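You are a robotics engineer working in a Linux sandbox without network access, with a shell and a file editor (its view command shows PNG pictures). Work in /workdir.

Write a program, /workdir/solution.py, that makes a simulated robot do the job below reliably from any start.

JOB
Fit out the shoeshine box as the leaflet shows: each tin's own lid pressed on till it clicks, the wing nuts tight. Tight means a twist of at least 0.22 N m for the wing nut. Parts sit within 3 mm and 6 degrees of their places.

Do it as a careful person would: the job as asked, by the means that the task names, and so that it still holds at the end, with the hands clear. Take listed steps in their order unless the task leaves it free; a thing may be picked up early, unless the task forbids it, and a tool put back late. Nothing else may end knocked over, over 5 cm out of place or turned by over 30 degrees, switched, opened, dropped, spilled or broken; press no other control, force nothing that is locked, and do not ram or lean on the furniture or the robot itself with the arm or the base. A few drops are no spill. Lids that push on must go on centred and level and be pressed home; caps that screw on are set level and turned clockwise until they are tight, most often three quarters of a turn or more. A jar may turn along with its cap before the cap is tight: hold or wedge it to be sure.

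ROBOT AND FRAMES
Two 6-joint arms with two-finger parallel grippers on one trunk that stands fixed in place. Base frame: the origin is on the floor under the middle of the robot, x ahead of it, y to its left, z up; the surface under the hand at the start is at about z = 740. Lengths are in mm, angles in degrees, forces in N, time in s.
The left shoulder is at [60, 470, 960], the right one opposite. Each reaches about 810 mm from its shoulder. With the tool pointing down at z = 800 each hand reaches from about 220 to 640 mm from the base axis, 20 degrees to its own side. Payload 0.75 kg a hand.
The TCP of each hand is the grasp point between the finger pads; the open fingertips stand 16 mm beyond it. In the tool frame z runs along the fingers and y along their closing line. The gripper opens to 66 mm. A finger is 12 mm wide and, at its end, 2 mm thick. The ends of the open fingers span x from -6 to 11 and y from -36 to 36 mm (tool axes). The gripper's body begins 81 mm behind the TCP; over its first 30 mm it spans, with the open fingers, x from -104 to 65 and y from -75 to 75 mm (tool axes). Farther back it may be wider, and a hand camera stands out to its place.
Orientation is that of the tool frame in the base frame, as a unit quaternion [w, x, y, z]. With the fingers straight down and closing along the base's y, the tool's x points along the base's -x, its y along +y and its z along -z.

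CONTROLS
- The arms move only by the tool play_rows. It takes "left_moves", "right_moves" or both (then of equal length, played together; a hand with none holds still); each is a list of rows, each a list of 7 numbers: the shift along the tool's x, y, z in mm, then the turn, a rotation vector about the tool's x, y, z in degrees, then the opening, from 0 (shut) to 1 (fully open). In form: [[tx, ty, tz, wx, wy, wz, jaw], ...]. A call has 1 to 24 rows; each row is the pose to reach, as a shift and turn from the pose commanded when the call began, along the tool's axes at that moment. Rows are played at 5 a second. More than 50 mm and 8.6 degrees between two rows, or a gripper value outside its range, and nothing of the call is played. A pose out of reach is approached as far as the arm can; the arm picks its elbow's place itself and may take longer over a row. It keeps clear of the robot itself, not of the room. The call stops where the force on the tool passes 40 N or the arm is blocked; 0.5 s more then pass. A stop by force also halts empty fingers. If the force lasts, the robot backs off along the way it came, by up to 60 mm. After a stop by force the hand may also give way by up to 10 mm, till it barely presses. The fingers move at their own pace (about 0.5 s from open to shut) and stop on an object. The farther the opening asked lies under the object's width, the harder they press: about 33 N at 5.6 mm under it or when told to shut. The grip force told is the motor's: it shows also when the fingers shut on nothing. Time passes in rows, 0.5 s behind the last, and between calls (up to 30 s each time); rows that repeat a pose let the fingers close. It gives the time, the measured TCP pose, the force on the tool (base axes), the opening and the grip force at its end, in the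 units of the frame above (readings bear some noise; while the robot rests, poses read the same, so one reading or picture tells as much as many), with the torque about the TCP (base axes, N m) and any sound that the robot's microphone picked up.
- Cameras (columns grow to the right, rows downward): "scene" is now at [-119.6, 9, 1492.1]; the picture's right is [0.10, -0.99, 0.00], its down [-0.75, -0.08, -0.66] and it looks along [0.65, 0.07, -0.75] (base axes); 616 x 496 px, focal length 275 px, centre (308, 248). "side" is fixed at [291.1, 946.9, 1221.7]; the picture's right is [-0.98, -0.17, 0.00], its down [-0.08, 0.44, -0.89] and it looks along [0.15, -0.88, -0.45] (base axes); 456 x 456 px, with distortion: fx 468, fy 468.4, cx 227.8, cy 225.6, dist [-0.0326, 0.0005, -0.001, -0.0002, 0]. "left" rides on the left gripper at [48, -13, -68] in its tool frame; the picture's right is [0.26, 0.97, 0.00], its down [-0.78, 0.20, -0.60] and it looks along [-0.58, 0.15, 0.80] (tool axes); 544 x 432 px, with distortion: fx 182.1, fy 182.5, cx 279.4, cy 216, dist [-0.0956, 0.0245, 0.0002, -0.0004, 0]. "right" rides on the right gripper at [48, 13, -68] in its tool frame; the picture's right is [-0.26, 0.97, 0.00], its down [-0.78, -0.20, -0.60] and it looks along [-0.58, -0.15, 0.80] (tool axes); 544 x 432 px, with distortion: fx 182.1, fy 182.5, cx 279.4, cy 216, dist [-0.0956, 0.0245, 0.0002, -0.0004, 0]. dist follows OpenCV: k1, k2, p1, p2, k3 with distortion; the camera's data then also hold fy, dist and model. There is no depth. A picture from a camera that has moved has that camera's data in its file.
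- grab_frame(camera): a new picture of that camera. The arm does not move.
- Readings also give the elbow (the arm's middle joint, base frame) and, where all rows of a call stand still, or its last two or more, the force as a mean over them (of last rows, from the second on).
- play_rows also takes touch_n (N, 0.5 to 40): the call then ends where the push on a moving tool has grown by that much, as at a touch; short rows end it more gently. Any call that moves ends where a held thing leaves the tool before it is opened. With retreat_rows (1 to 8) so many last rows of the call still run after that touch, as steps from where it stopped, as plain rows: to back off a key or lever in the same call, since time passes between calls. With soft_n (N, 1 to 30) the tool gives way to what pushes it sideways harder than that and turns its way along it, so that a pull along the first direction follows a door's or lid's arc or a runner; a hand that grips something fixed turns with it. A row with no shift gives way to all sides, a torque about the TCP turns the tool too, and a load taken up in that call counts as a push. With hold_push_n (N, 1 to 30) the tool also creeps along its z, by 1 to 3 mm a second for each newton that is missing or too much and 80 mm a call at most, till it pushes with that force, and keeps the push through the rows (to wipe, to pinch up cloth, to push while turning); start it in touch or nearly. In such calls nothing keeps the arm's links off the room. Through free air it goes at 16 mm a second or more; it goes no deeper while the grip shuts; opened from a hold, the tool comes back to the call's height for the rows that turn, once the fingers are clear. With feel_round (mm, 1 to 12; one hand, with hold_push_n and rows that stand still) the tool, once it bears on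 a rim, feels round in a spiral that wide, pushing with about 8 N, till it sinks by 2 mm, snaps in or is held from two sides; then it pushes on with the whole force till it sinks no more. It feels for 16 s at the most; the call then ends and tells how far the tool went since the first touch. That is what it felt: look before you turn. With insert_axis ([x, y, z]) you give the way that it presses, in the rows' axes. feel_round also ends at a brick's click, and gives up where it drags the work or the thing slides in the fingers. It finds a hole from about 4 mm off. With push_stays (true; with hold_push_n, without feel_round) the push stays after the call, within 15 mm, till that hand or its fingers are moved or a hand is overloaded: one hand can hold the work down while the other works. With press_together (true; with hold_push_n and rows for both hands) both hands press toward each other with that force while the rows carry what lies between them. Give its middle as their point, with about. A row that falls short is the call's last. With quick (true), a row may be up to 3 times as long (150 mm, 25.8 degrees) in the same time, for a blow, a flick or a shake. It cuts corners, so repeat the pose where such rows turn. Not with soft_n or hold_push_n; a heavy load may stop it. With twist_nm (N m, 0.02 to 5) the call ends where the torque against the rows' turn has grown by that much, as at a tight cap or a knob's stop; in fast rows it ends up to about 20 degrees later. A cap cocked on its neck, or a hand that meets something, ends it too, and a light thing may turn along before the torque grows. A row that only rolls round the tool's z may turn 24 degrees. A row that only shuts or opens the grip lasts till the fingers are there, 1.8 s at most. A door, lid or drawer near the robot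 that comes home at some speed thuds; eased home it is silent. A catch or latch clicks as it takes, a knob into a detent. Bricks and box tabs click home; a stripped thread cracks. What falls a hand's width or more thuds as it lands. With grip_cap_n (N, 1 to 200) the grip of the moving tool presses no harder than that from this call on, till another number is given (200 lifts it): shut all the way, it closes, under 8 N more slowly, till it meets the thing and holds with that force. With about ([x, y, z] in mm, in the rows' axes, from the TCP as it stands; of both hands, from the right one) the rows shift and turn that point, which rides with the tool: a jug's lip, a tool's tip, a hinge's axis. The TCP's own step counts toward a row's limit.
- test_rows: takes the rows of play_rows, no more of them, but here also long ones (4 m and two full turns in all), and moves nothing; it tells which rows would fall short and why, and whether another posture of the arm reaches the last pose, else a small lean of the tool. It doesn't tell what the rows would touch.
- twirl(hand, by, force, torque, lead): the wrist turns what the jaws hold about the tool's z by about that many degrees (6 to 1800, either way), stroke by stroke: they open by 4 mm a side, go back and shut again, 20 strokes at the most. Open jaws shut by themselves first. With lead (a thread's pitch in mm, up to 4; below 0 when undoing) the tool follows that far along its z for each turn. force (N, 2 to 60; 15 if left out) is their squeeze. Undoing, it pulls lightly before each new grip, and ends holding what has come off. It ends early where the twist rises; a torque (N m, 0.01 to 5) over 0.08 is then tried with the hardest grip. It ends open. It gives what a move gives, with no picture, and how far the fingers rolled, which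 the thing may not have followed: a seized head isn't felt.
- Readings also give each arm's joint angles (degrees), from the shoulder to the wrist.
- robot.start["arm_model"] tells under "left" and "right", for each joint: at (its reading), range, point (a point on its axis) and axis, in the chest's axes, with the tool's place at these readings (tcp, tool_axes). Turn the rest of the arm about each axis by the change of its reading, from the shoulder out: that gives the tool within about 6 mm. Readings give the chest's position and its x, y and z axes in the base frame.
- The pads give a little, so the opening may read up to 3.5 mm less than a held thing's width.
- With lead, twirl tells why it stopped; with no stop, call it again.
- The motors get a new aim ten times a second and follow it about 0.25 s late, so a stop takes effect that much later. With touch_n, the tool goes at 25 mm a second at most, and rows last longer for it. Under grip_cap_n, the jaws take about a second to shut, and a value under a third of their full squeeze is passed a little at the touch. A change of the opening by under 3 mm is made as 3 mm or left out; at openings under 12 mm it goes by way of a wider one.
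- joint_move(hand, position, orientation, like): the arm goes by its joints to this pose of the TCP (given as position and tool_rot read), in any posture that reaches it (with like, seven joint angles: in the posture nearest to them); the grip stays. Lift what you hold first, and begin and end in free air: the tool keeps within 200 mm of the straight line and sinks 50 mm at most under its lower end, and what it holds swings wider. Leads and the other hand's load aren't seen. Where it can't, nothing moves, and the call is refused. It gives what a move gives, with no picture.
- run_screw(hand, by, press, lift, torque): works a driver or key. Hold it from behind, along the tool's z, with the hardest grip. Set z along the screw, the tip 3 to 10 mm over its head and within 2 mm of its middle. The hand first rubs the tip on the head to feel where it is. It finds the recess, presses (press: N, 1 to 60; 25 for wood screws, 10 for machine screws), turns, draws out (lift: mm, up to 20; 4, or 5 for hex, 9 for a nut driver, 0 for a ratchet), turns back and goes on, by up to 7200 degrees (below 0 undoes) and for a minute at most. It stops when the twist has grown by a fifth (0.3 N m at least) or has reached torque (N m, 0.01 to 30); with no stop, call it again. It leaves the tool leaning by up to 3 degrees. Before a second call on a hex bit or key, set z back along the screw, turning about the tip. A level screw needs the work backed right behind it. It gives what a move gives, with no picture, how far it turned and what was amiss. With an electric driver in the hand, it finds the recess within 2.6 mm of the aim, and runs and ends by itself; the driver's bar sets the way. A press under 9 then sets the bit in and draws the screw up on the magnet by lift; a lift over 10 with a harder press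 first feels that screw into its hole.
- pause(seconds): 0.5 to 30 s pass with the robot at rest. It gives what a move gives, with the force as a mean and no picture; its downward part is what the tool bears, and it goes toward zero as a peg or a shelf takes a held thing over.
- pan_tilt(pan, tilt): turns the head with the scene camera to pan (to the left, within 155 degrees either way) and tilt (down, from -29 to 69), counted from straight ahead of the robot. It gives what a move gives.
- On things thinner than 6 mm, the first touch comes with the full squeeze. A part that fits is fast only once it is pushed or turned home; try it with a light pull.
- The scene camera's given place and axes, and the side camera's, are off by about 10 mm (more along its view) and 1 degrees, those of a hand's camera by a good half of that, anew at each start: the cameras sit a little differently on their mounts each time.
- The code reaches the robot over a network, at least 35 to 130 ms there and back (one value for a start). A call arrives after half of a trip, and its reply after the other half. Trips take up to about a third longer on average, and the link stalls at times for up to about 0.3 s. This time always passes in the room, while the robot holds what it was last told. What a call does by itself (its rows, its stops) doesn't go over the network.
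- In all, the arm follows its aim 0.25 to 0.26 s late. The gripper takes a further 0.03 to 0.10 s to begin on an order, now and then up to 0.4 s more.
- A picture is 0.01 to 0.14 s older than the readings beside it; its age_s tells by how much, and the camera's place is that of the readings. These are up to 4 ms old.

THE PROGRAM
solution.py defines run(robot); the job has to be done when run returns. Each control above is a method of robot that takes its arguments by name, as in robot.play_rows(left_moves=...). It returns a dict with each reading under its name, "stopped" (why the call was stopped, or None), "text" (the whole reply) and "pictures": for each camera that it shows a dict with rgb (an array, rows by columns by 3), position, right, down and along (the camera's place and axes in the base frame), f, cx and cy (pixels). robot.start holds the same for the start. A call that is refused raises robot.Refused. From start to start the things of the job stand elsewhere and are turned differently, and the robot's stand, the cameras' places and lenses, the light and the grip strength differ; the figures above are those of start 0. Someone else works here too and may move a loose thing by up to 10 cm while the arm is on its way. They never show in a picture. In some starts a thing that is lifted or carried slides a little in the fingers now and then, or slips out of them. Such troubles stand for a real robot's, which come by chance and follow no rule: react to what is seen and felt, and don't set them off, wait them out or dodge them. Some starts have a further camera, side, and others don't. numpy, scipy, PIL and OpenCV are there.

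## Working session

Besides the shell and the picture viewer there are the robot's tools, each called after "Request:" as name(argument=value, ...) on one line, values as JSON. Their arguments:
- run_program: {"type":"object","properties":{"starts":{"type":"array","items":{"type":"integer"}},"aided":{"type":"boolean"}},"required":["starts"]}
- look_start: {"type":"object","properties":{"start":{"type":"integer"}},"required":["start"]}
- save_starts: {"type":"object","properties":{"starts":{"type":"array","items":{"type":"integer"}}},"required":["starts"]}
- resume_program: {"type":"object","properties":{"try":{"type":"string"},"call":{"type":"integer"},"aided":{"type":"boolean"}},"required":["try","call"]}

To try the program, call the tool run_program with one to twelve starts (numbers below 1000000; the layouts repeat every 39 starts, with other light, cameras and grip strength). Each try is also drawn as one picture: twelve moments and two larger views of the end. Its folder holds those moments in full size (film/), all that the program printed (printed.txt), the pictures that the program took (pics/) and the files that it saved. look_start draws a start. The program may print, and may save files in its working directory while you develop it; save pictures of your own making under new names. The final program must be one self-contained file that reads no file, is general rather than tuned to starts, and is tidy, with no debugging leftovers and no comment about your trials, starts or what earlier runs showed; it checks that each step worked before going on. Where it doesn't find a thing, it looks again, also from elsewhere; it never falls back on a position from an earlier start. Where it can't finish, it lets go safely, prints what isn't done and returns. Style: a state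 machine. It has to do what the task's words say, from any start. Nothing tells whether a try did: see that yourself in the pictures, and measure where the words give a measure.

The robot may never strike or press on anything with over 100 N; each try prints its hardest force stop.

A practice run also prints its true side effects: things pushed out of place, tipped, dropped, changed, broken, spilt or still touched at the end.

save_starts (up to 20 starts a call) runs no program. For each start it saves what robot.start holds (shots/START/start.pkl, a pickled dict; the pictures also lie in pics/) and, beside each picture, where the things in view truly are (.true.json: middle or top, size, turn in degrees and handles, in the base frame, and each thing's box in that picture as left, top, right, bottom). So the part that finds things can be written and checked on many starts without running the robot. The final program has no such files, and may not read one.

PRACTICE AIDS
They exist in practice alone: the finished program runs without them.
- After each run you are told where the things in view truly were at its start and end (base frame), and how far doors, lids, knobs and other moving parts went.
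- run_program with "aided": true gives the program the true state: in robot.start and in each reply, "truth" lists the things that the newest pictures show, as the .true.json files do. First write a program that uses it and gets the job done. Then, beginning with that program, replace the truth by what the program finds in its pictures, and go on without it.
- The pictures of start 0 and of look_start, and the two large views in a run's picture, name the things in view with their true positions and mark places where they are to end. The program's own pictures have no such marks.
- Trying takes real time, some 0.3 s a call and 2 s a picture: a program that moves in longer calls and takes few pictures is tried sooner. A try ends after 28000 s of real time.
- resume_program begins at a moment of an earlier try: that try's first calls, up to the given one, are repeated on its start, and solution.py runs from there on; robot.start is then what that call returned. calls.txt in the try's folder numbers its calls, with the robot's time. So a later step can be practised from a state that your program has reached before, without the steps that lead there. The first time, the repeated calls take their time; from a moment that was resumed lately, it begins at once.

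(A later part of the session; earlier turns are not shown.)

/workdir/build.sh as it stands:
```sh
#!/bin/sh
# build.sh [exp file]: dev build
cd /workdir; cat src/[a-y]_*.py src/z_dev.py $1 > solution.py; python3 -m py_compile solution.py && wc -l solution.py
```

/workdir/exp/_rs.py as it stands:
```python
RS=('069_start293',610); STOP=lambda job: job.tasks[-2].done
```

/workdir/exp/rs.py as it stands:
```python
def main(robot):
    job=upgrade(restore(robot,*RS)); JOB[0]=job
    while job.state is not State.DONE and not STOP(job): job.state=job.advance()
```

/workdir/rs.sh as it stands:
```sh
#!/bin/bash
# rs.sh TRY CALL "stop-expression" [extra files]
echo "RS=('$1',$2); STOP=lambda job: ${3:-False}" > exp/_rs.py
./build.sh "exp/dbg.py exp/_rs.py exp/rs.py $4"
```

```bash
cd /workdir && sed -n 315,345p runs/069_start293/trace.txt | cut -c1-200; ./rs.sh 069_start293 610 "job.tasks[-2].done"
```

```text
== [603-610] t971 cpu0 PICK -> INSERT 
[613]   look l box 0.85/167 bar 0.91/41 nut 0.75/53 d (-0.1 -0.0 0.3 0.1 -0.2 -0.2) seat (-1.3 -0.8 45.7) tilt 0.1 w16.6
[615]   look l box 0.85/136 bar 0.92/36 nut 0.78/53 d (-0.0 -0.0 0.1 0.0 0.0 -0.0) seat (-0.4 0.4 25.0) tilt 0.3 w16.6
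[617]   look l box 0.86/123 bar 0.94/33 nut 0.78/53 d (0.0 -0.0 -0.0 -0.1 0.0 0.0) seat (-1.0 0.1 16.8) tilt 0.2 w16.6
[625]   look l box 0.88/114 bar 0.95/28 nut 0.80/49 d (-0.1 0.0 -0.3 -0.0 0.0 -0.1) seat (0.1 0.2 6.6) tilt 0.1 w16.3
[633]   look l box 0.81/207 bar 0.66/100 nut 0.82/45 d (-0.0 -0.1 -0.3 -0.0 -0.0 0.2) seat (-0.1 -0.0 5.6) tilt 0.1 w30.4
== [610-633] t1006 cpu1 INSERT -> VERIFY 
== [633-633] t1006 cpu0 VERIFY -> SCREW (0.1 5.6 0.1) 
[636]   look l box 0.81/148 bar 0.90/96 nut 0.76/47 d (0.0 0.0 -0.1 -0.1 0.0 -0.1) seat (-0.0 0.0 5.5) tilt 0.1 w50.4
[643]   look l box 0.83/115 bar 0.95/83 nut 0.79/54 d (-0.0 0.0 0.3 -0.2 0.0 -14.3) seat (-0.0 -0.0 5.3) tilt 0.1 w49.5
[651]   look l box 0.78/168 bar 0.88/78 nut 0.74/54 d (0.1 0.0 0.0 0.0 -0.0 -10.7) seat (0.0 -0.1 4.8) tilt 0.1 w49.5
[659]   look l box 0.75/153 bar 0.94/83 nut 0.77/53 d (-0.1 0.0 -0.0 0.0 0.1 -17.5) seat (0.0 -0.1 4.3) tilt 0.1 w49.5
[666]   look l box 0.80/171 bar 0.94/89 nut 0.73/54 d (-0.0 -0.0 0.1 -0.0 0.0 -10.7) seat (-0.0 -0.1 4.0) tilt 0.1 w49.5
[673]   look l box 0.74/159 bar 0.93/83 nut 0.79/53 d (0.1 -0.0 0.2 0.1 0.0 -17.3) seat (-0.0 -0.1 3.7) tilt 0.2 w49.5
[683]   look l box 0.79/167 bar 0.90/93 nut 0.73/52 d (-0.0 -0.0 0.0 0.0 0.0 -17.7) seat (-0.1 -0.1 3.3) tilt 0.1 w49.5
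[691]   look l box 0.80/163 bar 0.94/83 nut 0.74/52 d (-0.1 -0.0 -0.1 0.0 -0.0 -18.7) seat (-0.0 -0.1 2.7) tilt 0.1 w49.5
[700]   look l box 0.80/167 bar 0.93/83 nut 0.75/53 d (0.0 -0.0 0.1 0.0 0.1 -11.3) seat (-0.1 -0.2 2.3) tilt 0.0 w49.5
[709]   look l box 0.78/161 bar 0.86/72 nut 0.76/54 d (-0.0 0.0 0.0 0.0 -0.0 -10.7) seat (-0.1 -0.2 1.9) tilt 0.0 w49.7
[717]   look l box 0.77/148 bar 0.91/83 nut 0.79/53 d (0.0 0.0 0.1 0.0 0.0 -19.4) seat (-0.0 -0.2 1.5) tilt 0.1 w49.7
[720]    !! play_rows stopped in row 12 (left hand): the torque grew by the amount asked; the commanded pose is now the measured one ['stopped in row 12 (left hand): the torque grew by the amount aske
[740]   look r box 0.70/132 d (-0.0 -0.2 -0.0 0.0 0.0 -0.1)  w0.0
[742]   look r box 0.75/100 d (-0.1 -0.1 -0.0 0.0 0.0 -0.0)  w0.0
[747]    !! play_rows stopped in row 2 (left hand): the held thing left the tool; the commanded pose is now the measured one ['stopped in row 2 (left hand): the held thing left the tool; the commanded
[779]   tighten idle -0.06 from -0.05 to -0.43 in -52 deg False
[780]    !! play_rows stopped in row 1 (left hand): the held thing left the tool; the commanded pose is now the measured one ['stopped in row 1 (left hand): the held thing left the tool; the commanded
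[785]   look l box 0.81/180 bar 0.94/77 nut 0.76/52 d (0.1 -0.0 -0.1 -0.0 0.0 -5.5) seat (-0.1 -0.1 1.1) tilt 0.1 w49.9
[789]    !! play_rows stopped in row 5 (left hand): the torque grew by the amount asked; the commanded pose is now the measured one ['stopped in row 5 (left hand): the torque grew by the amount asked;
[794]    !! play_rows stopped in row 1 (left hand): the held thing left the tool; the commanded pose is now the measured one ['stopped in row 1 (left hand): the held thing left the tool; the commanded
[801]   tighten idle -0.06 from 0.00 to -0.64 in -11 deg True
[805]   look l box 0.22/196 bar 0.12/118 nut 0.38/42 d (0.0 0.0 0.0 0.0 0.0 0.0) seat (-0.1 -0.1 1.0) tilt 0.1 w49.9
>>> SCREW: the box is not where it was
3482 solution.py
```

Request:
resume_program(try="069_start293", call=610, aided=true)

```text
start 293: the program ran to its end; ended at 1371 s after 265 calls; force stops 0; side effects: none; picture: runs/070_start293/film.png
truly, at the start (base frame, mm): shoeshine box middle [568.0, 119.0, 815.0], turned -171.0 degrees; long divider middle [466.0, -193.0, 764.0], turned -5.0 degrees; short divider middle [463.0, -235.0, 764.0], turned -5.0 degrees; short divider middle [459.0, -277.0, 764.0], turned -5.0 degrees; small black polish tin middle [571.0, 443.0, 751.0], turned 30.0 degrees; small brown polish tin middle [458.0, 423.0, 751.0], turned 51.0 degrees; small neutral polish tin middle [590.0, 342.0, 751.0], turned -156.0 degrees; blue-capped bottle middle [420.0, 558.0, 784.0], turned -96.0 degrees; red-capped bottle middle [688.0, 289.0, 784.0], turned -65.0 degrees; round dauber middle [697.0, -87.0, 782.0], turned 129.0 degrees; round dauber middle [730.0, -404.0, 782.0], turned 48.0 degrees; footrest bar middle [355.0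, 50.0, 748.0], turned -90.0 degrees; rubber-topped foot pad middle [579.0, -454.0, 756.0], turned 116.0 degrees; black tin lid middle [324.0, 527.0, 745.0], turned 166.0 degrees; brown tin lid middle [463.0, 300.0, 745.0], turned -83.0 degrees; neutral tin lid middle [351.0, 421.0, 745.0], turned -68.0 degrees
truly, at the end (base frame, mm): shoeshine box middle [425.0, 51.0, 815.0], turned -75.0 degrees; long divider middle [425.0, 52.0, 770.0], turned 105.0 degrees; short divider middle [413.0, 97.0, 770.0], turned 15.0 degrees; short divider middle [437.0, 6.0, 770.0], turned -165.0 degrees; small black polish tin middle [363.0, 133.0, 756.0], turned -157.0 degrees; small brown polish tin middle [386.0, 42.0, 756.0], turned 26.0 degrees; small neutral polish tin middle [411.0, -50.0, 756.0], turned 163.0 degrees; blue-capped bottle middle [438.0, 152.0, 789.0], turned -170.0 degrees; red-capped bottle middle [486.0, -32.0, 789.0], turned -103.0 degrees; round dauber middle [457.0, 82.0, 787.0], turned 134.0 degrees; round dauber middle [468.0, 40.0, 787.0], turned 92.0 degrees; footrest bar middle [424.0, 51.0, 870.0], turned 105.0 degrees; rubber-topped foot pad middle [579.0, -454.0, 756.0], turned 116.0 degrees; black tin lid middle [363.0, 133.0, 764.0], turned -24.0 degrees; brown tin lid middle [386.0, 42.0, 764.0], turned -104.0 degrees; neutral tin lid middle [411.0, -50.0, 764.0], turned -177.0 degrees
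[875] calls 266 real 398 cpu 9
```

```bash
cd /workdir && grep -v "look " runs/070_start293/trace.txt | cut -c1-180; cat runs/070_start293/printed.txt | head
```

```text
== [610-632] t1005 cpu1 INSERT -> VERIFY 
== [632-632] t1005 cpu0 VERIFY -> SCREW (0.1 5.6 0.1) 
[714]    !! play_rows stopped in row 14 (left hand): the torque grew by the amount asked; the commanded pose is now the measured one ['stopped in row 14 (left hand): the torque gre
[725]   tighten idle -0.05 from -0.02 to -0.50 in -13 deg 0.4269893166861283
[726]    !! play_rows stopped in row 1 (left hand): the held thing left the tool; the commanded pose is now the measured one ['stopped in row 1 (left hand): the held thing left the
== [632-729] t1157 cpu2 SCREW -> LOOK_OVER (383.6 194.4 878.5) 
== [729-731] t1162 cpu0 LOOK_OVER -> PLAN 
== [731-731] t1162 cpu0 PLAN -> APPROACH wing nut at (292.0 -95.6 740.0) -> box right cost 0.4 lean 0 drop 4
== [731-734] t1168 cpu0 APPROACH -> PICK 
== [734-743] t1177 cpu0 PICK -> INSERT 
== [743-764] t1213 cpu3 INSERT -> VERIFY 
== [764-764] t1213 cpu0 VERIFY -> SCREW (0.2 6.2 0.2) 
[859]    !! play_rows stopped in row 13 (right hand): the torque grew by the amount asked; the commanded pose is now the measured one ['stopped in row 13 (right hand): the torque g
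[871]   tighten idle -0.05 from -0.03 to -0.49 in 11 deg 0.4184448279905576
[872]    !! play_rows stopped in row 1 (right hand): the held thing left the tool; the commanded pose is now the measured one ['stopped in row 1 (right hand): the held thing left t
== [764-875] t1371 cpu2 SCREW -> LOOK_OVER (459.9 -91.0 878.4) 
>>> calls 266 real 398 cpu 9
[875] calls 266 real 398 cpu 9
```

```bash
cd /workdir && cat src/e_cell.py
```

```text
# ---------------------------------------------------------------- the arms, the things and looking at them

FULL_OPENING = 66.0
PINCH = vec(2.4, 0, 14)
FLAT = 0.02
EDGE_ON, LEANING = (2, 0, 4, 0, 3, 0), (10, 1.5, FLAT, 7, FLAT, 1.5)
USUAL_SCORE = {"table": 0.84, "box": 0.8, "bar": 0.9, "rest": 0.85, "pad": 0.8, "long": 0.82, "short": 0.82,
               "rack": 0.64, "tin": 0.68, "lid": 0.76, "bottle": 0.82, "dauber": 0.78, "nut": 0.7}
GOOD_SHARE = {"tin": 0.66}


class Thing:
    """A thing's pose: on the table, in a hand or in the box, whichever is its parent."""

    def __init__(self, cell, name, kind, colour=None):
        self.filter, self.name, self.kind, self.colour = cell.filter, name, kind, colour
        self.shape, self.parent, self.local, self.last = SHAPES[kind], None, None, None
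        self.seated = self.dropped = False
        self.part = self.filter.enrol(self, np.zeros(6))

    def correct(self, change):
        if self.local is not None:
            self.local = self.local @ step(change)

    def put(self, parent, local, *deviations):
        self.parent, self.local = parent, local
        self.filter.fade(self.part, 0.0)
        self.loosen(*deviations)

    def loosen(self, *deviations):
        self.filter.cov[self.part, self.part] += self.spread(*deviations)

    def spread(self, *deviations):
        """The covariance of a motion about the pinch that holds it, along the table if it has fallen, else in its own axes."""
        axes = np.eye(4)
        if isinstance(self.parent, Arm):
            axes = inv(self.local) @ pose(PINCH)
        elif self.fallen:
            axes = pose(self.shape.middle, self.T[:3, :3].T)
        return adjoint(axes) @ variances(*deviations) @ adjoint(axes).T

    def hand_to(self, parent, *deviations):
        """Let the thing, as it lies, go along with another parent from now on."""
        self.put(parent, inv(parent.T) @ self.T if parent else self.T, *deviations)

    def lose(self):
        """Give up its pose, and keep in mind where it was last."""
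        self.dropped = self.dropped or isinstance(self.parent, Arm)
        self.last, self.parent, self.local, self.seated = self.T, None, None, False

    @contextlib.contextmanager
    def imagined(self, parent, local):
        """Let the thing be elsewhere for the sake of a plan."""
        real = self.parent, self.local
        self.parent, self.local = parent, local
        try:
            yield
        finally:
            self.parent, self.local = real

    @property
    def known(self):
        return self.local is not None and (self.parent is None or self.parent.known)

    @property
    def lost(self):
        return self.local is None and self.last is not None

    @property
    def fallen(self):
        return not self.parent and tilt_of(self.local) > 40

    @property
    def doubts(self):
        """How far it may have moved since it was last seen: as a rule, and after a knock or a slip."""
        if isinstance(self.parent, Arm):
            return [(0.5, 0.2, 0.5, 0.3, 1.0, 0.3), (3, 0.5, 4, 1, 7, 1)]
        if self.parent:
            return [(0.2, 0.2, 0.2, 0.1, 0.1, 0.1)]
        if self.kind == "pad":
            return [(0.3, 0.3, 0.5, 1, 0.5, 0.3), (5, 5, 3, 8, 3, 4)]
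        if self.kind in DIVIDERS and not self.fallen:
            return [(0.3, 0.3, 0, 0.3, 0, 0.1), (6, 6, 0, 0, 0, 3)]
        yaw = 0 if self.kind in ROUND_KINDS and not self.fallen else min(15, 400 / self.shape.radius)
        return [(0.3, 0.3, 0, 0, 0, min(yaw, 0.1)), (6, 6, 0, 0, 0, yaw)] + [(22, 22, 0, 0, 0, 6)] * (self.kind == "box")

    @property
    def T(self):
        return self.parent.T @ self.local if self.parent else self.local

    @property
    def middle(self):
        return at(self.T, self.shape.middle)

    def summit(self, offset=(0, 0, 0)):
        """The point of its top that lies over its middle, or beside that by offset."""
        eye, back = self.middle + offset + 200 * EZ, inv(self.T)
        return eye - EZ * min(200.0, self.shape.depths(at(back, eye), -back[None, :3, 2], 0.0)[0])

    def frame(self):
        return (self.parent.frame() if self.parent else self.filter.origin()).then(self.local, self.part)


class Mount:
    """Where a camera truly sits in the frame that carries it."""

    def __init__(self, cell, local, *deviations):
        self.filter, self.nominal, self.deviations = cell.filter, local, deviations
        self.local, self.part = local, cell.filter.enrol(self, *deviations)

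    def correct(self, change):
        self.local = self.local @ step(change)

    def forget(self):
        self.local = self.nominal
        self.filter.fade(self.part, 0.0)
        self.filter.loosen(self.part, *self.deviations)


class Arm:
    """One arm: the errors of its readings, the slack of its joints, and its moves."""

    OFFSETS = vec(0.8, 0.6, 0.7, 2.2, 1.9, 2.8)
    DRIFT = vec(0.05, 0.08, 0.08, 0.15, 0.15, 0.15)
    JITTER = vec(0.08, 0.09, 0.12, 0.2, 0.15, 0.2)
    STIFFNESS = vec(80, 270, 227, 40, 110, 9)
    known = True

    def __init__(self, cell, hand):
        self.cell, self.hand, self.filter = cell, hand, cell.filter
        start = cell.robot.start
        self.take_readings(start)
        self.opening, self.grasp = FULL_OPENING, None
        self.slack, self.doubt = self.dead_band(self.q)[0], np.ones(6)
        self.offsets, self.drift = np.zeros(6), np.zeros(6)
        self.part = self.filter.enrol(self, self.OFFSETS, self.DRIFT)
        self.base = Mount(cell, pose(SHOULDER[hand]), (6, 3, 2, 0.3, 0.3, 0.01))
        self.camera_read, self.pictures = inv(self.read) @ View(start["pictures"][hand]).read, 1
        self.camera = Mount(cell, self.camera_read, (3.5, 3.5, 5.5, 0.4, 0.4, 0.4))

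    def forget(self):
        self.offsets, self.drift = np.zeros(6), np.zeros(6)
        self.filter.fade(self.part, 0.0)
        self.filter.loosen(self.part, self.OFFSETS, self.DRIFT)
        self.base.forget()
        self.camera.forget()

    def take_readings(self, reply):
        w, x, y, z = reply[self.hand + "_tool_rot"]
        self.locate(pose(reply[self.hand + "_position"], Rotation.from_quat([x, y, z, w]).as_matrix()))
        self.width = reply[self.hand + "_gripper_width"]
        self.force = vec(*reply[self.hand + "_wrist_force"])
        self.twist = float(self.read[:3, 2] @ reply[self.hand + "_wrist_torque"])

    def take_camera_place(self, place):
        """A picture tells the camera's place, and with it the tool's, once more."""
        self.pictures += 1
        self.camera_read = blend(self.camera_read, inv(self.read) @ place, 1 / self.pictures)
        before = self.q
        self.locate(blend(self.read, place @ inv(self.camera_read), 0.5))
        self.slack += before - self.q

    def locate(self, read):
        self.read, self.q = read, joints_for(self.hand, read)

    def correct(self, change):
        self.offsets, self.drift = self.offsets + change[:6], self.drift + change[6:]

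    def tool_at(self, q):
        """The tool's true pose when the joints read q."""
        return self.base.local @ pose(-SHOULDER[self.hand]) @ forward(self.hand, q + self.offsets + self.drift)

    @property
    def T(self):
        return self.tool_at(self.q)

    @property
    def held(self):
        return next((thing for thing in self.cell.things if thing.known and thing.parent is self), None)

    def frame(self, q=None):
        q = (self.q if q is None else q) + self.offsets + self.drift
        tool, slopes = forward(self.hand, q), jacobian(self.hand, q)
        frame = self.filter.origin().then(self.base.local, self.base.part).then(pose(-SHOULDER[self.hand]) @ tool)
        frame.slope[:, self.part] += np.tile(np.vstack([tool[:3, :3].T @ slopes[:3], tool[:3, :3].T @ slopes[3:]]), 2)
        return frame

    def camera_frame(self, q):
        return self.frame(q).then(self.camera.local, self.camera.part)

    def joints(self, T):
        """The readings at which the tool truly has the pose T; None where the arm can't get there."""
        q = joints_for(self.hand, pose(SHOULDER[self.hand]) @ inv(self.base.local) @ T)
        if q is None:
            return None
        q = q - self.offsets - self.drift
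        return q if (q > JOINT_LOW).all() and (q < JOINT_HIGH).all() else None

    def bodies(self, q=None, opening=None):
        """The shapes of fingers, hand, forearm and upper arm with their poses."""
        q = self.q if q is None else q
        tool, points = self.tool_at(q), arm_chain(self.hand, q + self.offsets)[1]
        opening = self.width if opening is None else opening
        return [(fingers_shape(round(max(opening, 0))), tool), (HAND_SHAPE, tool),
                (FOREARM_SHAPE, pointing(points[2], points[3])), (UPPER_ARM_SHAPE, pointing(points[1], points[2]))]

    def dead_band(self, q):
        """How far each joint's aim lies beyond it at rest: the middle of that range and half its width."""
        tool = forward(self.hand, q)
        reach = norm((at(tool, (0, 0, -100)) - SHOULDER[self.hand])[:2]) / 100
        return vec(0, -0.2 * reach, -0.3, 0, -0.08, 0), vec(0.13, 0.16 * reach, 0.35, 0.12, 0.17, 0.12)

    def rows(self, path, opening):
        """Rows that take the joints along path: each joint is led by its slack, the way it has to go."""
        aim, (middle, half) = self.q + self.slack, self.dead_band(self.q)
        begin = inv(forward(self.hand, aim))
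        here, slack, heading, rows = self.q.copy(), self.slack.copy(), np.zeros(6), []
        if (abs(slack - middle) > half + 2.5 * self.JITTER).any():
            slack = np.clip(slack, middle - half, middle + half)
        for q, jaw in zip(path, np.broadcast_to(opening, len(path))):
            moving = np.abs(q - here) > 0.025
            middle, half = self.dead_band(q)
            heading[moving] = np.sign(q - here)[moving]
            slack[moving], here[moving] = (middle + heading * half)[moving], q[moving]
            aim = self.toward(aim, here + slack)
            rows.append(np.r_[unstep(begin @ forward(self.hand, aim)), jaw / FULL_OPENING].tolist())
        return rows, aim, heading

    def toward(self, aim, goal):
        """The joints' aim moved on toward goal, as far as one row may take it."""
        for share in 0.9 ** np.arange(60):
            stride = unstep(inv(forward(self.hand, aim)) @ forward(self.hand, aim + share * (goal - aim)))
            if norm(stride[:3]) < 48 and norm(stride[3:]) < 8.2:
                break
        return aim + share * (goal - aim)

    def arrived(self, reply, aim=None, heading=None, free=False):
        """Take in the readings after a move. One through free air shows where the joints' aim really lies."""
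        before = self.q
        self.take_readings(reply)
        went, (middle, half) = self.q - before, self.dead_band(self.q)
        if aim is None:
            self.slack, self.doubt = middle, np.ones(6)
        else:
            self.slack, self.doubt = aim - self.q, self.doubt + (0.02 * norm(went)) ** 2 + 0.0005
        if free:
            moved = (went * heading > 0.06) | (np.abs(went) > 1.5)
            likely = np.where(moved, middle + heading * half, np.clip(self.slack, middle - half, middle + half))
            gain = self.doubt / (self.doubt + self.JITTER ** 2)
            self.slack += gain * (likely - self.slack)
            self.doubt *= 1 - gain * moved
        keep = math.exp(-norm(went) / 40 - 0.01)
        drift = slice(self.part.start + 6, self.part.stop)
        self.drift *= keep
        self.filter.fade(drift, keep)
        self.filter.loosen(drift, self.DRIFT * math.sqrt(1 - keep ** 2))

    def follow(self, path, opening=None, free=True, **options):
        return self.cell.play({self: (path, self.opening if opening is None else opening)}, free, **options) if path else None

    def line(self, T, pace=20.0, start=None):
        """Joint readings along the straight way to T, about pace mm apart; None where it leaves the reach."""
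        start = self.T if start is None else start
        way, twist = T[:3, 3] - start[:3, 3], rotvec(start[:3, :3].T @ T[:3, :3])
        count = max(1, math.ceil(norm(way) / pace), math.ceil(norm(twist) / min(5.5, pace)))
        path = [self.joints(pose(start[:3, 3] + way * share, start[:3, :3] @ turn(twist * share)))
                for share in np.arange(1, count + 1) / count]
        return None if any(q is None for q in path) else path

    def go(self, T, pace=20.0, opening=None, free=True, **options):
        path = self.line(T, pace)
        if path is None:
            raise Trouble(f"the {self.hand} arm can't reach there")
        return self.follow(path, opening, free, **options)

    def settle(self, T, within=0.4):
        """Move to T and correct what the soft joints leave over."""
        for _ in range(5):
            off = self.T[:3, 3] - T[:3, 3]
            if norm(off[:2]) < within and abs(off[2]) < 1 + within and norm(rotvec(inv(T) @ self.T)) < 0.7 * within:
                return
            self.go(T, 4)
            if self.T[2, 3] - T[2, 3] > 5 and self.force[2] > 15:
                raise Trouble(f"the {self.hand} hand bears on something")

    def poise(self, T, point):
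        """Hold a point of the tool plumb over its place at the pose T. The wrist, which has little slack, does the last bit."""
        wrist = np.eye(6)[3:5]
        for within in np.linspace(0.4, 1.2, 16):
            here = at(self.T, point)
            off = at(T, point) - here
            if norm(off[:2]) > 3 or not -3.5 < off[2] < 2.5:
                self.go(T, 4)
            elif norm(off[:2]) > within:
                slopes = np.column_stack([(at(self.tool_at(self.q + joint), point) - here)[:2] for joint in wrist])
                self.follow([self.q + np.clip(np.linalg.solve(slopes, off[:2]), -1.5, 1.5) @ wrist])
            else:
                return

    def roll(self, angle, pace, axis=EZ, **options):
        """Turn the tool about an axis of its own; clockwise, seen along the fingers, counts up."""
        shares = np.linspace(0, 1, 1 + math.ceil(abs(angle) / pace))[1:]
        rows = [[0, 0, 0, *(axis * angle * share).tolist(), self.opening / FULL_OPENING] for share in shares]
        aim = self.q + self.slack + vec(0, 0, 0, 0, 0, SIDE[self.hand] * angle)
        reply = self.cell.robot.play_rows(**{self.hand + "_moves": rows}, **options)
        self.arrived(reply, None if reply["stopped"] or "about" in options else aim)
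        return reply

    def bearing(self, q, force):
        """The joints' aim at which the tool, held back at the readings q, presses with this force."""
        return q + np.degrees(jacobian(self.hand, q)[:3].T @ force * 0.18 / math.pi / self.STIFFNESS)

    def grip(self, *openings):
        """Stand still, without pushing, while the fingers go to these openings in turn."""
        return self.follow([self.q] * len(openings), openings, False)


def pointing(start, end):
    z = unit(end - start)
    x = unit(np.cross(z, EY + 0.01 * EX))
    return pose(start, np.column_stack([x, np.cross(z, x), z]))


class Trouble(Exception):
    """A step did not go as planned."""


class Cell:
    """The robot and everything that is known about the things before it."""

    def __init__(self, robot):
        self.robot, self.filter = robot, Filter()
        self.arms = {hand: Arm(self, hand) for hand in SIDE}
        self.head = Mount(self, np.eye(4), (7, 7, 15, 0.9, 0.9, 0.9))
        self.things, self.sounds = [], []

    def add(self, name, kind, colour=None):
        self.things.append(Thing(self, name, kind, colour))
        return self.things[-1]

    def forget(self):
        """Give up all that was learnt about the cameras, the arms and the things."""
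        self.head.forget()
        for arm in self.arms.values():
            arm.forget()
        for thing in self.things:
            thing.local = None

    def first(self, kind):
        return next(thing for thing in self.things if thing.kind == kind)

    def other(self, arm):
        return next(other for other in self.arms.values() if other is not arm)

    def play(self, moves, free=True, **options):
        """Play equally long paths on one or both arms; moves maps an arm to its path and opening."""
        length = len(next(iter(moves.values()))[0])
        for first in range(0, length, 24):
            plans = {arm: arm.rows(path[first:first + 24], opening) for arm, (path, opening) in moves.items()}
            reply = self.robot.play_rows(**{arm.hand + "_moves": plan[0] for arm, plan in plans.items()}, **options)
            self.sounds += [reply["heard"]] if reply.get("heard") else []
            for arm, (_, aim, heading) in plans.items():
                arm.opening = float(np.ravel(moves[arm][1])[-1])
                if reply["stopped"] or "hold_push_n" in options:
                    arm.arrived(reply)
                else:
                    arm.arrived(reply, aim, heading, free)
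            if reply["stopped"]:
                break
        if free and reply["stopped"] and not options:
            raise Trouble(f"a move was cut short: {reply['stopped']}")
        return reply

    def picture(self, arm=None):
        """A new picture from a hand's camera or the head's, with a function that gives the camera's frame."""
        name = arm.hand if arm else "scene"
        view = View(self.robot.grab_frame(camera=name)["pictures"][name])
        view.arm = arm
        if arm:
            arm.take_camera_place(view.read)
            view.frame = functools.partial(arm.camera_frame, arm.q)
        else:
            view.frame = lambda: self.filter.origin().then(view.read).then(self.head.local, self.head.part)
        view.postures = {other: (other.q, other.width) for other in self.arms.values()}
        return view

    def screens(self, view, but=()):
        """All that may hide something in a view, in the camera's frame."""
        back, found = inv(view.frame().T), []
        for arm, posture in view.postures.items():
            bodies = [(shape, back @ T, 0.7 if arm is view.arm else 6.0) for shape, T in arm.bodies(*posture)]
            found += bodies[:1] if arm is view.arm else bodies
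        found.append((TRUNK_SHAPE, back, 3.0))
        found += [(DECK_SHAPE, back @ t.T, 0.3) for t in self.things if t.kind == "box" and t.known and t not in but]
        return found + [(t.shape, back @ t.T, 0.3) for t in self.things if t.known and t not in but]

    def measure(self, view, thing, take=True, doubts=(np.zeros(6),)):
        """Fit a thing in a view, allowing that it moved by one of the doubts, and take the fit in if it is good.

        Gives the fit, or None if too little of the thing shows.
        """
        frame, usual = thing.frame().seen_from(view.frame()), USUAL_SCORE.get(thing.kind, 0.75)
        best, screens = None, self.screens(view, [thing])
        aside = isinstance(thing.parent, Arm) and view.arm is not thing.parent
        for doubt in doubts:
            fit = fit_shape(view, thing.shape, frame.T, self.filter.spread(frame) + thing.spread(doubt), screens, usual)
            least = 30 if aside and doubt is not doubts[0] else 5
            if fit and fit.amount >= least and (best is None or fit.score > best.score + 0.07):
                best, fit.doubt, fit.good = fit, doubt, fit.score > GOOD_SHARE.get(thing.kind, 0.78) * usual
            if best and best.score > 0.95 * usual:
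                break
        if take and best and best.good:
            self.take_in(view, thing, best)
        return best

    def take_in(self, view, thing, fit):
        floor = variances([0.08 + norm(at(fit.T, thing.shape.middle)) / 1500] * 3, [0.06] * 3)
        if thing.kind in DIVIDERS and view.arm and thing.parent is view.arm:
            floor += variances(EDGE_ON)
        thing.loosen(fit.doubt)
        self.filter.observe(lambda: thing.frame().seen_from(view.frame()), fit, floor)

    def measure_fingers(self, view):
        """Find the camera's place on its mount from the fingers in its picture."""
        def predict():
            return view.arm.frame().seen_from(view.frame())
        frame = predict()
        fit = fit_shape(view, finger_edges(view.arm.width), frame.T, self.filter.spread(frame), good=0.78)
        if fit and fit.score > 0.66:
            self.filter.observe(predict, fit, variances([0.35] * 3, [0.15] * 3))
        return fit

    def look(self, arm, *things):
        """Follow some things up in a new picture. Gives the view and those of the things that show well."""
        view = self.picture(arm)
        return view, [t for t in things if (fit := self.measure(view, t, doubts=t.doubts)) and fit.good]
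```

```bash
cd /workdir && cat src/f_plan.py
```

```text
# ---------------------------------------------------------------- choosing grasps and ways

SHUT = 0.0
HAND_MARGIN, ARM_MARGIN, TRAVEL_MARGIN = 2.0, 15.0, 14.0


def leaning(heading, lean):
    """The tool pointing down, then swung by lean about its closing line toward the heading."""
    return rz(heading) @ ry(-lean) @ DOWN


class Grasp(collections.namedtuple("Grasp", "tool width wide loose cost", defaults=[SHUT] * 4)):
    """A pose of the tool in a thing's frame, with the thing's width there and the openings to come and to go."""


def lifted(tool, height):
    """The tool drawn back upward, square to its closing line."""
    return shifted(tool, height * unit(EZ - tool[:3, 1] * tool[2, 1]))


def pinches(point, width, play, cost=0.0, most=45, rise=0.0, cant=0.0, yaw=0.0, slack=3.0):
    """Grasps at a point of an upright thing, with the tool swung about its closing line by up to most."""
    return [Grasp(pose(point, rx(cant)) @ pose(EZ * rise * abs(lean), leaning(yaw, lean)) @ pose(-PINCH), width,
                  min(FULL_OPENING, width + play), width + slack, cost + min((lean / 22) ** 2, 2 + abs(lean) / 15))
            for lean in range(-most, most + 1, 5)]


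def wing_pinches(rest):
    """Grasps of a lying nut by the tips of its wings, with the fingertips on the ground."""
    lying = resting("nut", *rest)
    grasps = [grasp._replace(tool=shifted(grasp.tool, 4.4 * EX * grasp.tool[0, 2])) for yaw in (0, 180)
              for grasp in pinches((at(lying, EZ * 14.5)[0], 0, 2.2), 35.5, 16, most=25, rise=0.08, yaw=yaw)]
    return [grasp._replace(tool=inv(lying) @ grasp.tool, cost=20 * (grasp.tool[0, 2] + 0.36) ** 2 + 2 * (grasp.tool[0, 0] < 0)) for grasp in grasps]


GRASPS = {
    "long": [grasp for x in (0, -25, 25) for z, cost in ((23, 0), (28, 8)) for grasp in pinches((x, 0, z), 4, 14, cost + abs(x) / 15)],
    "short": [grasp for x in (-20, 20) for z, cost in ((23, 0), (28, 8)) for grasp in pinches((x, 0, z), 4, 14, cost)],
    "tin": pinches((0, 0, 18), 53.6, 13, slack=3.8),
    "lid": pinches((0, 0, 4.2), 57.6, 12, rise=0.04),
    "bottle": pinches((0, 0, 70), 27.5, 20, most=60, slack=5),
    "dauber": pinches((0, 0, 64), 21, 24, most=60, slack=10),
    "bar": pinches((0, 0, 6.5), 54, 12),
    "nut": [grasp for yaw in (0, -15, 15, -30, 30) for grasp in pinches((0, 0, 4), 16.5, 14, (yaw / 15) ** 2, rise=0.055, yaw=yaw)],
    "pad": [grasp for x in (0, -25, 25, -45, 45)
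            for z, cant in ((17, 0), (19.5, 0), (17, -7), (17, 7), (14, -14), (14, 14), (14, -22), (14, 22), (14, -30), (14, 30))
            for grasp in pinches((x, 0, z), 56, 10, (z > 17) + 0.42 * abs(cant) + (x / 22) ** 2, cant=cant)],
}
RESCUES = {
    **{kind: [grasp for x in xs for yaw in (0, 180)
              for grasp in pinches((x, -0.2, 18), 36, 16, cost=abs(x) / 30, most=35, rise=0.07, cant=90, yaw=yaw)]
       for kind, xs in (("long", (-70, 70, -110, 110)), ("short", (-45, 45, -60, 60)))},
    "tin": pinches((0, 0, 6), 55.3, 12, cant=180) + pinches((0, 3, 7), 55.3, 12, cant=90, yaw=90) + pinches((0, 3, 7), 55.3, 12, cant=90, yaw=-90),
    "lid": pinches((0, 0, 6), 57.6, 12, rise=0.04, cant=180),
    "bottle": [grasp for yaw in (-90, 90) for grasp in pinches((0, 4, 38), 38.6, 20, cant=90, yaw=yaw, slack=5)],
    "dauber": [grasp for y, cant, yaw in ((2.5, 90, -90), (2.5, 90, 90), (0, 180, 0))
               for grasp in pinches((0, y, 40), 11.2, 24, cant=cant, yaw=yaw, slack=18)],
    "bar": [grasp for x in (-70, 70) for yaw in (0, 180) for grasp in pinches((x, 0, 8), 16, 16, cant=90, yaw=yaw)],
    "nut": [grasp for rest in RESTS["nut"] for grasp in wing_pinches(rest)],
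    "pad": [grasp for x in (-25, 25) for yaw in (0, 180) for grasp in
            pinches((x, 0, 18), 56, 10, cant=180, yaw=yaw) + pinches((x, 0, 18), 12.5, 16, cant=90, yaw=yaw)],
}
TWINS = {kind: [flat(0, 0, 0, yaw) for yaw in range(0, 360, 5 if kind in ROUND_KINDS else 180)] for kind in GRASPS}
Stance = collections.namedtuple("Stance", "cost twin tool drop", defaults=[0])
Plan = collections.namedtuple("Plan", "cost arm grasp pick place goal")
Shove = collections.namedtuple("Shove", "arm tool stroke")
MEETING_ROOM = ((330, -120, 920), (520, 120, 1060))


class Goal:
    """Where a thing is to go: a pose on the table or in another thing, and the heights it may be let go from.

    The leeway is how far the hand may seem to graze the things round about.
    """

    def __init__(self, parent, local, drops=(0,), grasps=None):
        self.parent, self.local, self.drops, self.grasps, self.leeway = parent, local, drops, grasps, 0.0

    @property
    def T(self):
        return self.parent.T @ self.local if self.parent else self.local

    def admits(self, thing):
        """Whether a thing may be brought here as it lies in the hand."""
        return not self.grasps or any(grasp.tool[:3, 2] @ thing.local[2, :3] > 0.99 for grasp in self.grasps)


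def headroom(thing, T):
    """How high a thing at T is over the table."""
    return at(T, thing.shape.points)[:, 2].min() - TABLE_Z


def strain(q):
    """How awkward a posture is: near the end of the reach, of a joint's range, or with a straight wrist."""
    short = vec(58 - q[2], 35 - q[4], q[4] - 105, abs(q[5]) - 135, abs(q[3]) - 70) / vec(9, 10, 6, 14, 20)
    return float((np.maximum(short, 0) ** 2).sum())


def slowly(path):
    """The way on from the first of some joint readings, in steps a third as long."""
    return [a + (b - a) * share / 3 for a, b in zip(path, path[1:]) for share in (1, 2, 3)]


class Planner:
    """Finds grasps and ways on which an arm and its load touch nothing."""

    def __init__(self, cell):
        self.cell = cell

    def obstacles(self, arm, but=(), other_arm=True):
        found = [(t.shape, t.T, 0.0) for t in self.cell.things if t.known and t.parent is not arm and t not in but]
        found += [(shape, T, 8.0) for shape, T in self.cell.other(arm).bodies() if other_arm]
        return found + [(TRUNK_SHAPE, np.eye(4), 10.0)]

    @staticmethod
    def clearance(arm, q, opening, obstacles, enough, load=None):
        """The least gap, up to enough, between the arm at the readings q and the table or an obstacle."""
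        bodies = [body + (margin,) for body, margin in zip(arm.bodies(q, opening), (0, HAND_MARGIN, ARM_MARGIN))]
        if load:
            bodies.append((load.shape, bodies[0][1] @ load.local, 0))
        for shape, T, margin in bodies:
            enough = min(enough, (shape.points @ T[2, :3]).min() + T[2, 3] - TABLE_Z - margin + 2 * (margin == 0))
            for other, place, more in obstacles:
                if enough < 0:
                    return enough
                enough = gap_between(shape, T, other, place, enough + margin + more) - margin - more
        return enough

    @staticmethod
    def stances(arm, grasp, place, twins):
        """The twins of a thing at place with which the arm reaches a grasp and above it, the easiest first."""
        found = []
        for twin in twins:
            tool = place @ twin @ grasp.tool
            q = arm.joints(tool) if tool[2, 2] < -0.4 else None
            above = None if q is None else arm.joints(raised(tool, 60 if tool[2, 3] < TABLE_Z + 140 else 30))
            if above is not None and abs(above - q).max() < 60:
                found.append(Stance(max(strain(q), strain(above)), twin, tool))
        return sorted(found, key=lambda stance: stance.cost)

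    def best_stance(self, arm, stances, opening, obstacles, bound, wanted, drops=(0,)):
        """Of some stances the cheapest under bound, counting gaps under wanted and the height to let go from."""
        best = None
        for stance in stances:
            for drop in drops:
                cost, q = stance.cost + 0.6 * (drop - drops[0]), arm.joints(raised(stance.tool, drop))
                if cost >= bound or q is None:
                    break
                gap = self.clearance(arm, q, opening, obstacles, wanted)
                for height in (25, 50):
                    above = arm.joints(lifted(stance.tool, drop + height))
                    if gap > 0.3 and above is not None:
                        gap = self.clearance(arm, above, opening, obstacles, gap)
                cost += 8 * (1 - gap / wanted) ** 2
                if gap > 0.3 and cost < bound:
                    bound, best = cost, Stance(cost, stance.twin, stance.tool, drop)
                if gap < -0.6 * (drops[-1] - drop) - 3:
                    break
        return best

    def placing(self, arm, thing, grasp, goal, bound=25.0):
        """The best stance to let a thing go at a goal."""
        stances = self.stances(arm, grasp, goal.T, TWINS["tin" if thing.kind == "nut" else thing.kind]) if bound > 0 else []
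        obstacles = [(shape, T, more - goal.leeway) for shape, T, more in self.obstacles(arm, [thing])]
        return self.best_stance(arm, stances, grasp.loose, obstacles, bound, 3.0, goal.drops)

    def choose(self, arm, thing, goal=None, bound=25.0):
        """The best way to take a thing and bring it to a goal, or just to take it; or None."""
        obstacles, best = self.obstacles(arm, [thing]), None
        grasps = goal and goal.grasps or GRASPS[thing.kind]
        if thing.fallen:
            grasps = RESCUES[thing.kind] + grasps * bool(goal)
        for grasp in sorted(grasps, key=lambda g: g.cost):
            if thing.kind in DISCS and headroom(thing, thing.T) > 3:
                grasp = grasp._replace(wide=grasp.loose + 2)
            picks = self.stances(arm, grasp, thing.T, TWINS[thing.kind]) if grasp.cost < bound else []
            if not picks:
                continue
            cost, place = grasp.cost, None
            if goal is not None:
                place = self.placing(arm, thing, grasp, goal, bound - cost - picks[0].cost)
                if place is None:
                    continue
                cost += place.cost
            pick = self.best_stance(arm, picks, grasp.wide, obstacles, bound - cost, 4.0)
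            if pick is not None:
                bound = cost + pick.cost
                best = Plan(bound, arm, grasp, pick, place, goal)
        return best

    def takeovers(self, giver, taker, thing, goal):
        """Grasps for one hand on a thing that the other holds, as (cost, grasp, twin), the best for a goal first."""
        hold, found = inv(thing.local), []
        for grasp in GRASPS[thing.kind]:
            place = goal and self.placing(taker, thing, grasp, goal)
            for twin in TWINS[thing.kind][::3 if thing.kind in ROUND_KINDS else 1]:
                tool = twin @ grasp.tool
                if -0.97 < tool[:3, 2] @ hold[:3, 2] < 0.7:
                    gap = min(gap_between(a, hold, b, tool, 14) for a in (fingers_shape(round(giver.width + 8)), HAND_SHAPE)
                              for b in (fingers_shape(round(grasp.wide)), HAND_SHAPE))
                    if gap > 5:
                        found.append((grasp.cost + (place.cost if place else 15) - gap / 2, grasp, twin))
        return sorted(found, key=lambda entry: entry[0])

    def meeting(self, thing, goal):
        """A plan for the other hand to take the held thing over in the air; its goal is the thing's pose there. Or None."""
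        giver, taker, hold, plans = thing.parent, self.cell.other(thing.parent), inv(thing.local), []
        for cost, grasp, twin in self.takeovers(giver, taker, thing, goal)[:20]:
            tool = twin @ grasp.tool
            axes = (tool[:3, 2] + hold[:3, 2], tool[:3, 2] - hold[:3, 2])
            level = Rotation.align_vectors((-EZ, SIDE[taker.hand] * EY), [unit(axis) for axis in axes])[0].as_matrix()
            for _ in range(60):
                T = pose(RANDOM.uniform(*MEETING_ROOM), turn(RANDOM.normal(0, 18, 3)) @ level) @ pose(-thing.shape.middle)
                qs = [arm.joints(T @ part @ pose((0, 0, -back))) for arm, part in ((giver, hold), (taker, tool)) for back in (0, 60)]
                if not any(q is None for q in qs):
                    plans.append(Plan(cost + max(map(strain, qs)), taker, grasp, Stance(0, twin, T @ tool), None, Goal(None, T)))
        for plan in sorted(plans, key=lambda plan: plan.cost)[:200]:
            q, still = giver.joints(plan.goal.T @ hold), self.obstacles(giver)
            forearm = giver.bodies(q)[2] + (8.0,)
            if (self.clearance(giver, q, giver.width, still, 21, thing) > 20 and
                    self.clearance(taker, taker.joints(plan.pick.tool), plan.grasp.wide, self.obstacles(taker, [thing], False) + [forearm], 16) > 15):
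                return plan
        return None

    def bedding(self, arm):
        """A tool pose that lays the held thing on a free spot, handy to take again; a nut so that it tips onto its foot."""
        thing, found = arm.held, []
        for x, y, heading, lean in RANDOM.uniform((300, -550, -180, -55), (650, 550, 180, 55), (8000, 4)):
            tool = pose(R=leaning(heading, lean))
            T = tool @ thing.local
            middle, lowest = at(T, thing.shape.middle), at(T, thing.shape.points)[:, 2].min()
            tool = shifted(tool, vec(x - middle[0], y - middle[1], TABLE_Z - lowest))
            q = arm.joints(raised(tool, 4))
            if q is not None and arm.joints(raised(tool, 60)) is not None:
                cost = (middle[2] - lowest) / 2 + 2 * T[:3, 2] @ unit(tool[:3, 3] - SHOULDER[arm.hand])
                found.append((strain(q) + (tilt_of(T) / 4 - 20 if thing.kind == "nut" and tilt_of(T) < 38 else cost), tool, q))
        obstacles = [(shape, T, more + 20 * (shape is not SHAPES["table"])) for shape, T, more in self.obstacles(arm)]
        free = (entry for entry in sorted(found, key=lambda entry: entry[0]) if self.clearance(arm, entry[2], arm.grasp.wide, obstacles, 5, thing) > 4)

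        def effort(entry):
            with thing.imagined(None, entry[1] @ thing.local):
                plan = self.choose(arm, thing) if thing.fallen else None
                return entry[0] + (plan.cost if plan else 20 * thing.fallen)
        return min(itertools.islice(free, 10), key=effort, default=(0, None))[1]

    def poke(self, arm, point, obstacles, bound=25.0):
        """The best stance for the shut fingertips at a point (base frame), or None."""
        best = None
        for lean in sorted(range(-55, 56, 5), key=abs):
            tip = vec(2.4 - 5 * np.sign(lean), 0, 16)
            grasp = Grasp(pose(R=leaning(0, lean)) @ pose(-tip), cost=(lean / 15) ** 2)
            stances = [stance._replace(cost=stance.cost + grasp.cost)
                       for stance in self.stances(arm, grasp, pose(point), TWINS["tin"][::2] if grasp.cost < bound else ())]
            best = self.best_stance(arm, stances, SHUT, obstacles, bound, 4.0) or best
            bound = best.cost if best else bound
        return best

    def shove(self, thing, way):
        """How the shut fingertips best push a thing along way, or None. A round one may be pushed aslant."""
        points, best, bound = at(thing.T, thing.shape.points), None, 30.0
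        moved = [thing] + [t for t in self.cell.things if t.kind == "tin" and thing.kind == "lid"]
        swings = (0, -20, 20, -40, 40, -60, 60) if thing.parent else (0,)
        for swing, room, arm in itertools.product(swings, (7, 11, 17), self.cell.arms.values()):
            back, heading, cost = rz(swing) @ unit(-way), rz(swing / 2) @ unit(way), (swing / 20) ** 2 + room / 10
            along = np.where(abs((points - thing.middle) @ np.cross(back, EZ)) < 10, (points - thing.middle) @ back, 0)
            start = np.r_[(thing.middle + back * (along.max() + room))[:2], max(TABLE_Z + 0.5, points[along > along.max() - 6, 2].max() - 7)]
            obstacles = self.obstacles(arm) + [(shape, shifted(T, -heading * (room + norm(way)) * share), more)
                                               for shape, T, more in self.obstacles(arm, moved) for share in (0.5, 1)]
            if stance := self.poke(arm, start, obstacles, bound - cost):
                strokes = (heading * length for length in np.arange(norm(way), norm(way) + 25))
                stroke = next((stroke for stroke in strokes if gap_between(
                    fingers_shape(0), shifted(stance.tool, stroke), thing.shape, shifted(thing.T, way), 1) < 0.5), None)
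                if stroke is not None and arm.joints(shifted(stance.tool, stroke)) is not None:
                    best, bound = Shove(arm, stance.tool, stroke + 3 * heading), cost + stance.cost
        return best

    def vantage(self, point, eyes, close=False):
        """An empty hand and a free pose from which it sees a point well, from another side than these eyes did.

        A close look is taken from near by and aslant.
        """
        working = [(shape, T) for arm in self.cell.arms.values() if arm.held for shape, T in arm.bodies()]
        screens = [(shape, inv(T)) for shape, T in working + [(t.shape, t.T) for t in self.cell.things if t.known]
                   if shape.distance(at(inv(T), point)[None], 1) > 0.5]
        lowest = TABLE_Z + max([min(2 * t.shape.radius, 100) + 25 for t in self.cell.things if not t.known] + [0])
        found = []
        for arm in [arm for arm in self.cell.arms.values() if not arm.held]:
            away = point - SHOULDER[arm.hand]
            obstacles = self.obstacles(arm) + [(shape, raised(T, by), 0.0) for shape, T in working for by in (-50, 50)]
            for heading, lean, roll, far in RANDOM.uniform((-90, -30, -90, 60), (90, 70, 90, 110 if close else 220), (250, 4)):
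                T = pose(point, leaning(math.degrees(math.atan2(away[1], away[0])) + heading, lean) @ rz(roll)) @ pose((-15, 0, -far))
                q, eye = arm.joints(T), at(T, arm.camera.local[:3, 3])
                if q is not None and T[2, 3] > lowest:
                    hidden = any(shape.hides(at(back, eye), at(back, point)[None], 2)[0] for shape, back in screens)
                    alike = max([unit(eye - point) @ unit(other - point) - 0.7 for other in eyes] + [0])
                    steep = unit(eye - point)[2]
                    cost = far / 6 + 300 * (steep - 0.75) ** 2 + 15 * hidden if close else far / 30 - 2 * steep + 5 * hidden
                    found.append((strain(q) + cost + 25 * alike, arm, T, q, obstacles))
        for _, arm, T, q, obstacles in sorted(found, key=lambda entry: entry[0]):
            if self.clearance(arm, q, FULL_OPENING, obstacles, 21) > 20:
                return arm, T
        raise Trouble("no hand gets a look there")

    def sweep(self, arm, start, end):
        """Joint readings from start to end, so close that each step fits in a row."""
        poses = [arm.tool_at(start + (end - start) * share) for share in np.linspace(0, 1, 9)]
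        steps = [unstep(inv(a) @ b) for a, b in zip(poses, poses[1:])]
        count = math.ceil(8 * max(max(norm(d[:3]) / 32, norm(d[3:]) / 5.8) for d in steps) + 1e-6)
        return [start + (end - start) * (k + 1) / count for k in range(count)]

    def way(self, arm, T, opening, room=TRAVEL_MARGIN):
        """A free path to the tool pose T: up as far as needed, across, and down. None if there is none."""
        obstacles, load, ends = self.obstacles(arm), arm.held, (arm.T, T)
        gaps = [self.clearance(arm, q, opening, obstacles, room, load) for q in (arm.q, arm.joints(T))]

        def free(q):
            here = arm.tool_at(q)
            margin = min(room, *(gap - 2 + room / 120 * norm(unstep(inv(end) @ here) * vec(1, 1, 1, 2, 2, 2))
                                 for gap, end in zip(gaps, ends)))
            return self.clearance(arm, q, opening, obstacles, margin + 1, load) > margin

        def leg(end, height, freedom):
            rise = max(0.0, height - end[2, 3])
            inward = unit((SHOULDER[arm.hand] - end[:3, 3]) * vec(1, 1, 0))
            off = unit(EZ + freedom * vec(*RANDOM.normal(0, 0.8, 2), 0)) * RANDOM.uniform(10, 70)
            bend = shifted(end, off if freedom else EZ * rise)
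            aside = freedom * (inward * RANDOM.uniform(0, 120) + vec(*RANDOM.normal(0, 25, 2), 0))
            swing = freedom * (np.cross(EZ, inward) * RANDOM.uniform(0, 20) + EZ * RANDOM.normal(0, 15))
            top = pose(bend[:3, 3] + EZ * max(0.0, height - bend[2, 3]) + aside, turn(swing) @ end[:3, :3])
            parts = [arm.line(bend, 24, end) if rise or freedom else [], arm.line(top, 24, bend) if freedom else []]
            if None not in parts and all(free(q) for q in (parts[0] + parts[1])[::-1]):
                return [arm.joints(end)] + parts[0] + parts[1]
            return None

        for freedom, tries in ((0, 1), (0.5, 4), (1, 8)):
            for height in np.repeat(np.arange(min(end[2, 3] for end in ends), TABLE_Z + 360, 25), tries):
                up = leg(ends[0], height, freedom * RANDOM.integers(2))
                down = up and leg(ends[1], height, freedom * RANDOM.integers(2))
                across = down and self.sweep(arm, arm.q if len(up) == 1 else up[-1], down[-1])
                if across and all(free(across[k]) for k in RANDOM.permutation(len(across))):
                    return up[1:] + across + down[-2::-1]
        return self.way(arm, T, opening, room / 2) if room > 5 else None

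    def travel(self, arm, T, opening=None):
        """Go to T by a free way. Out of a tight place and into one the hand moves slowly; the fingers move in between."""
        opening, obstacles = arm.opening if opening is None else opening, self.obstacles(arm)
        if opening < arm.width - 3 and not arm.held and self.clearance(arm, arm.q, opening, obstacles, 3) > 2:
            arm.grip(opening)
        widest = max(opening, arm.width)
        path = None if arm.joints(T) is None else self.way(arm, T, widest)
        if path is None:
            raise Trouble(f"the {arm.hand} arm has no free way")
        path = [arm.q] + path
        roomy = [k for k, q in enumerate(path) if self.clearance(arm, q, widest, obstacles, 8, arm.held) > 7] or [0]
        first, last = roomy[0], roomy[-1]
        arm.follow(slowly(path[:first + 1]))
        arm.follow(path[first + 1:last + 1] or [path[last]], opening)
        arm.follow(slowly(path[last:]))
```

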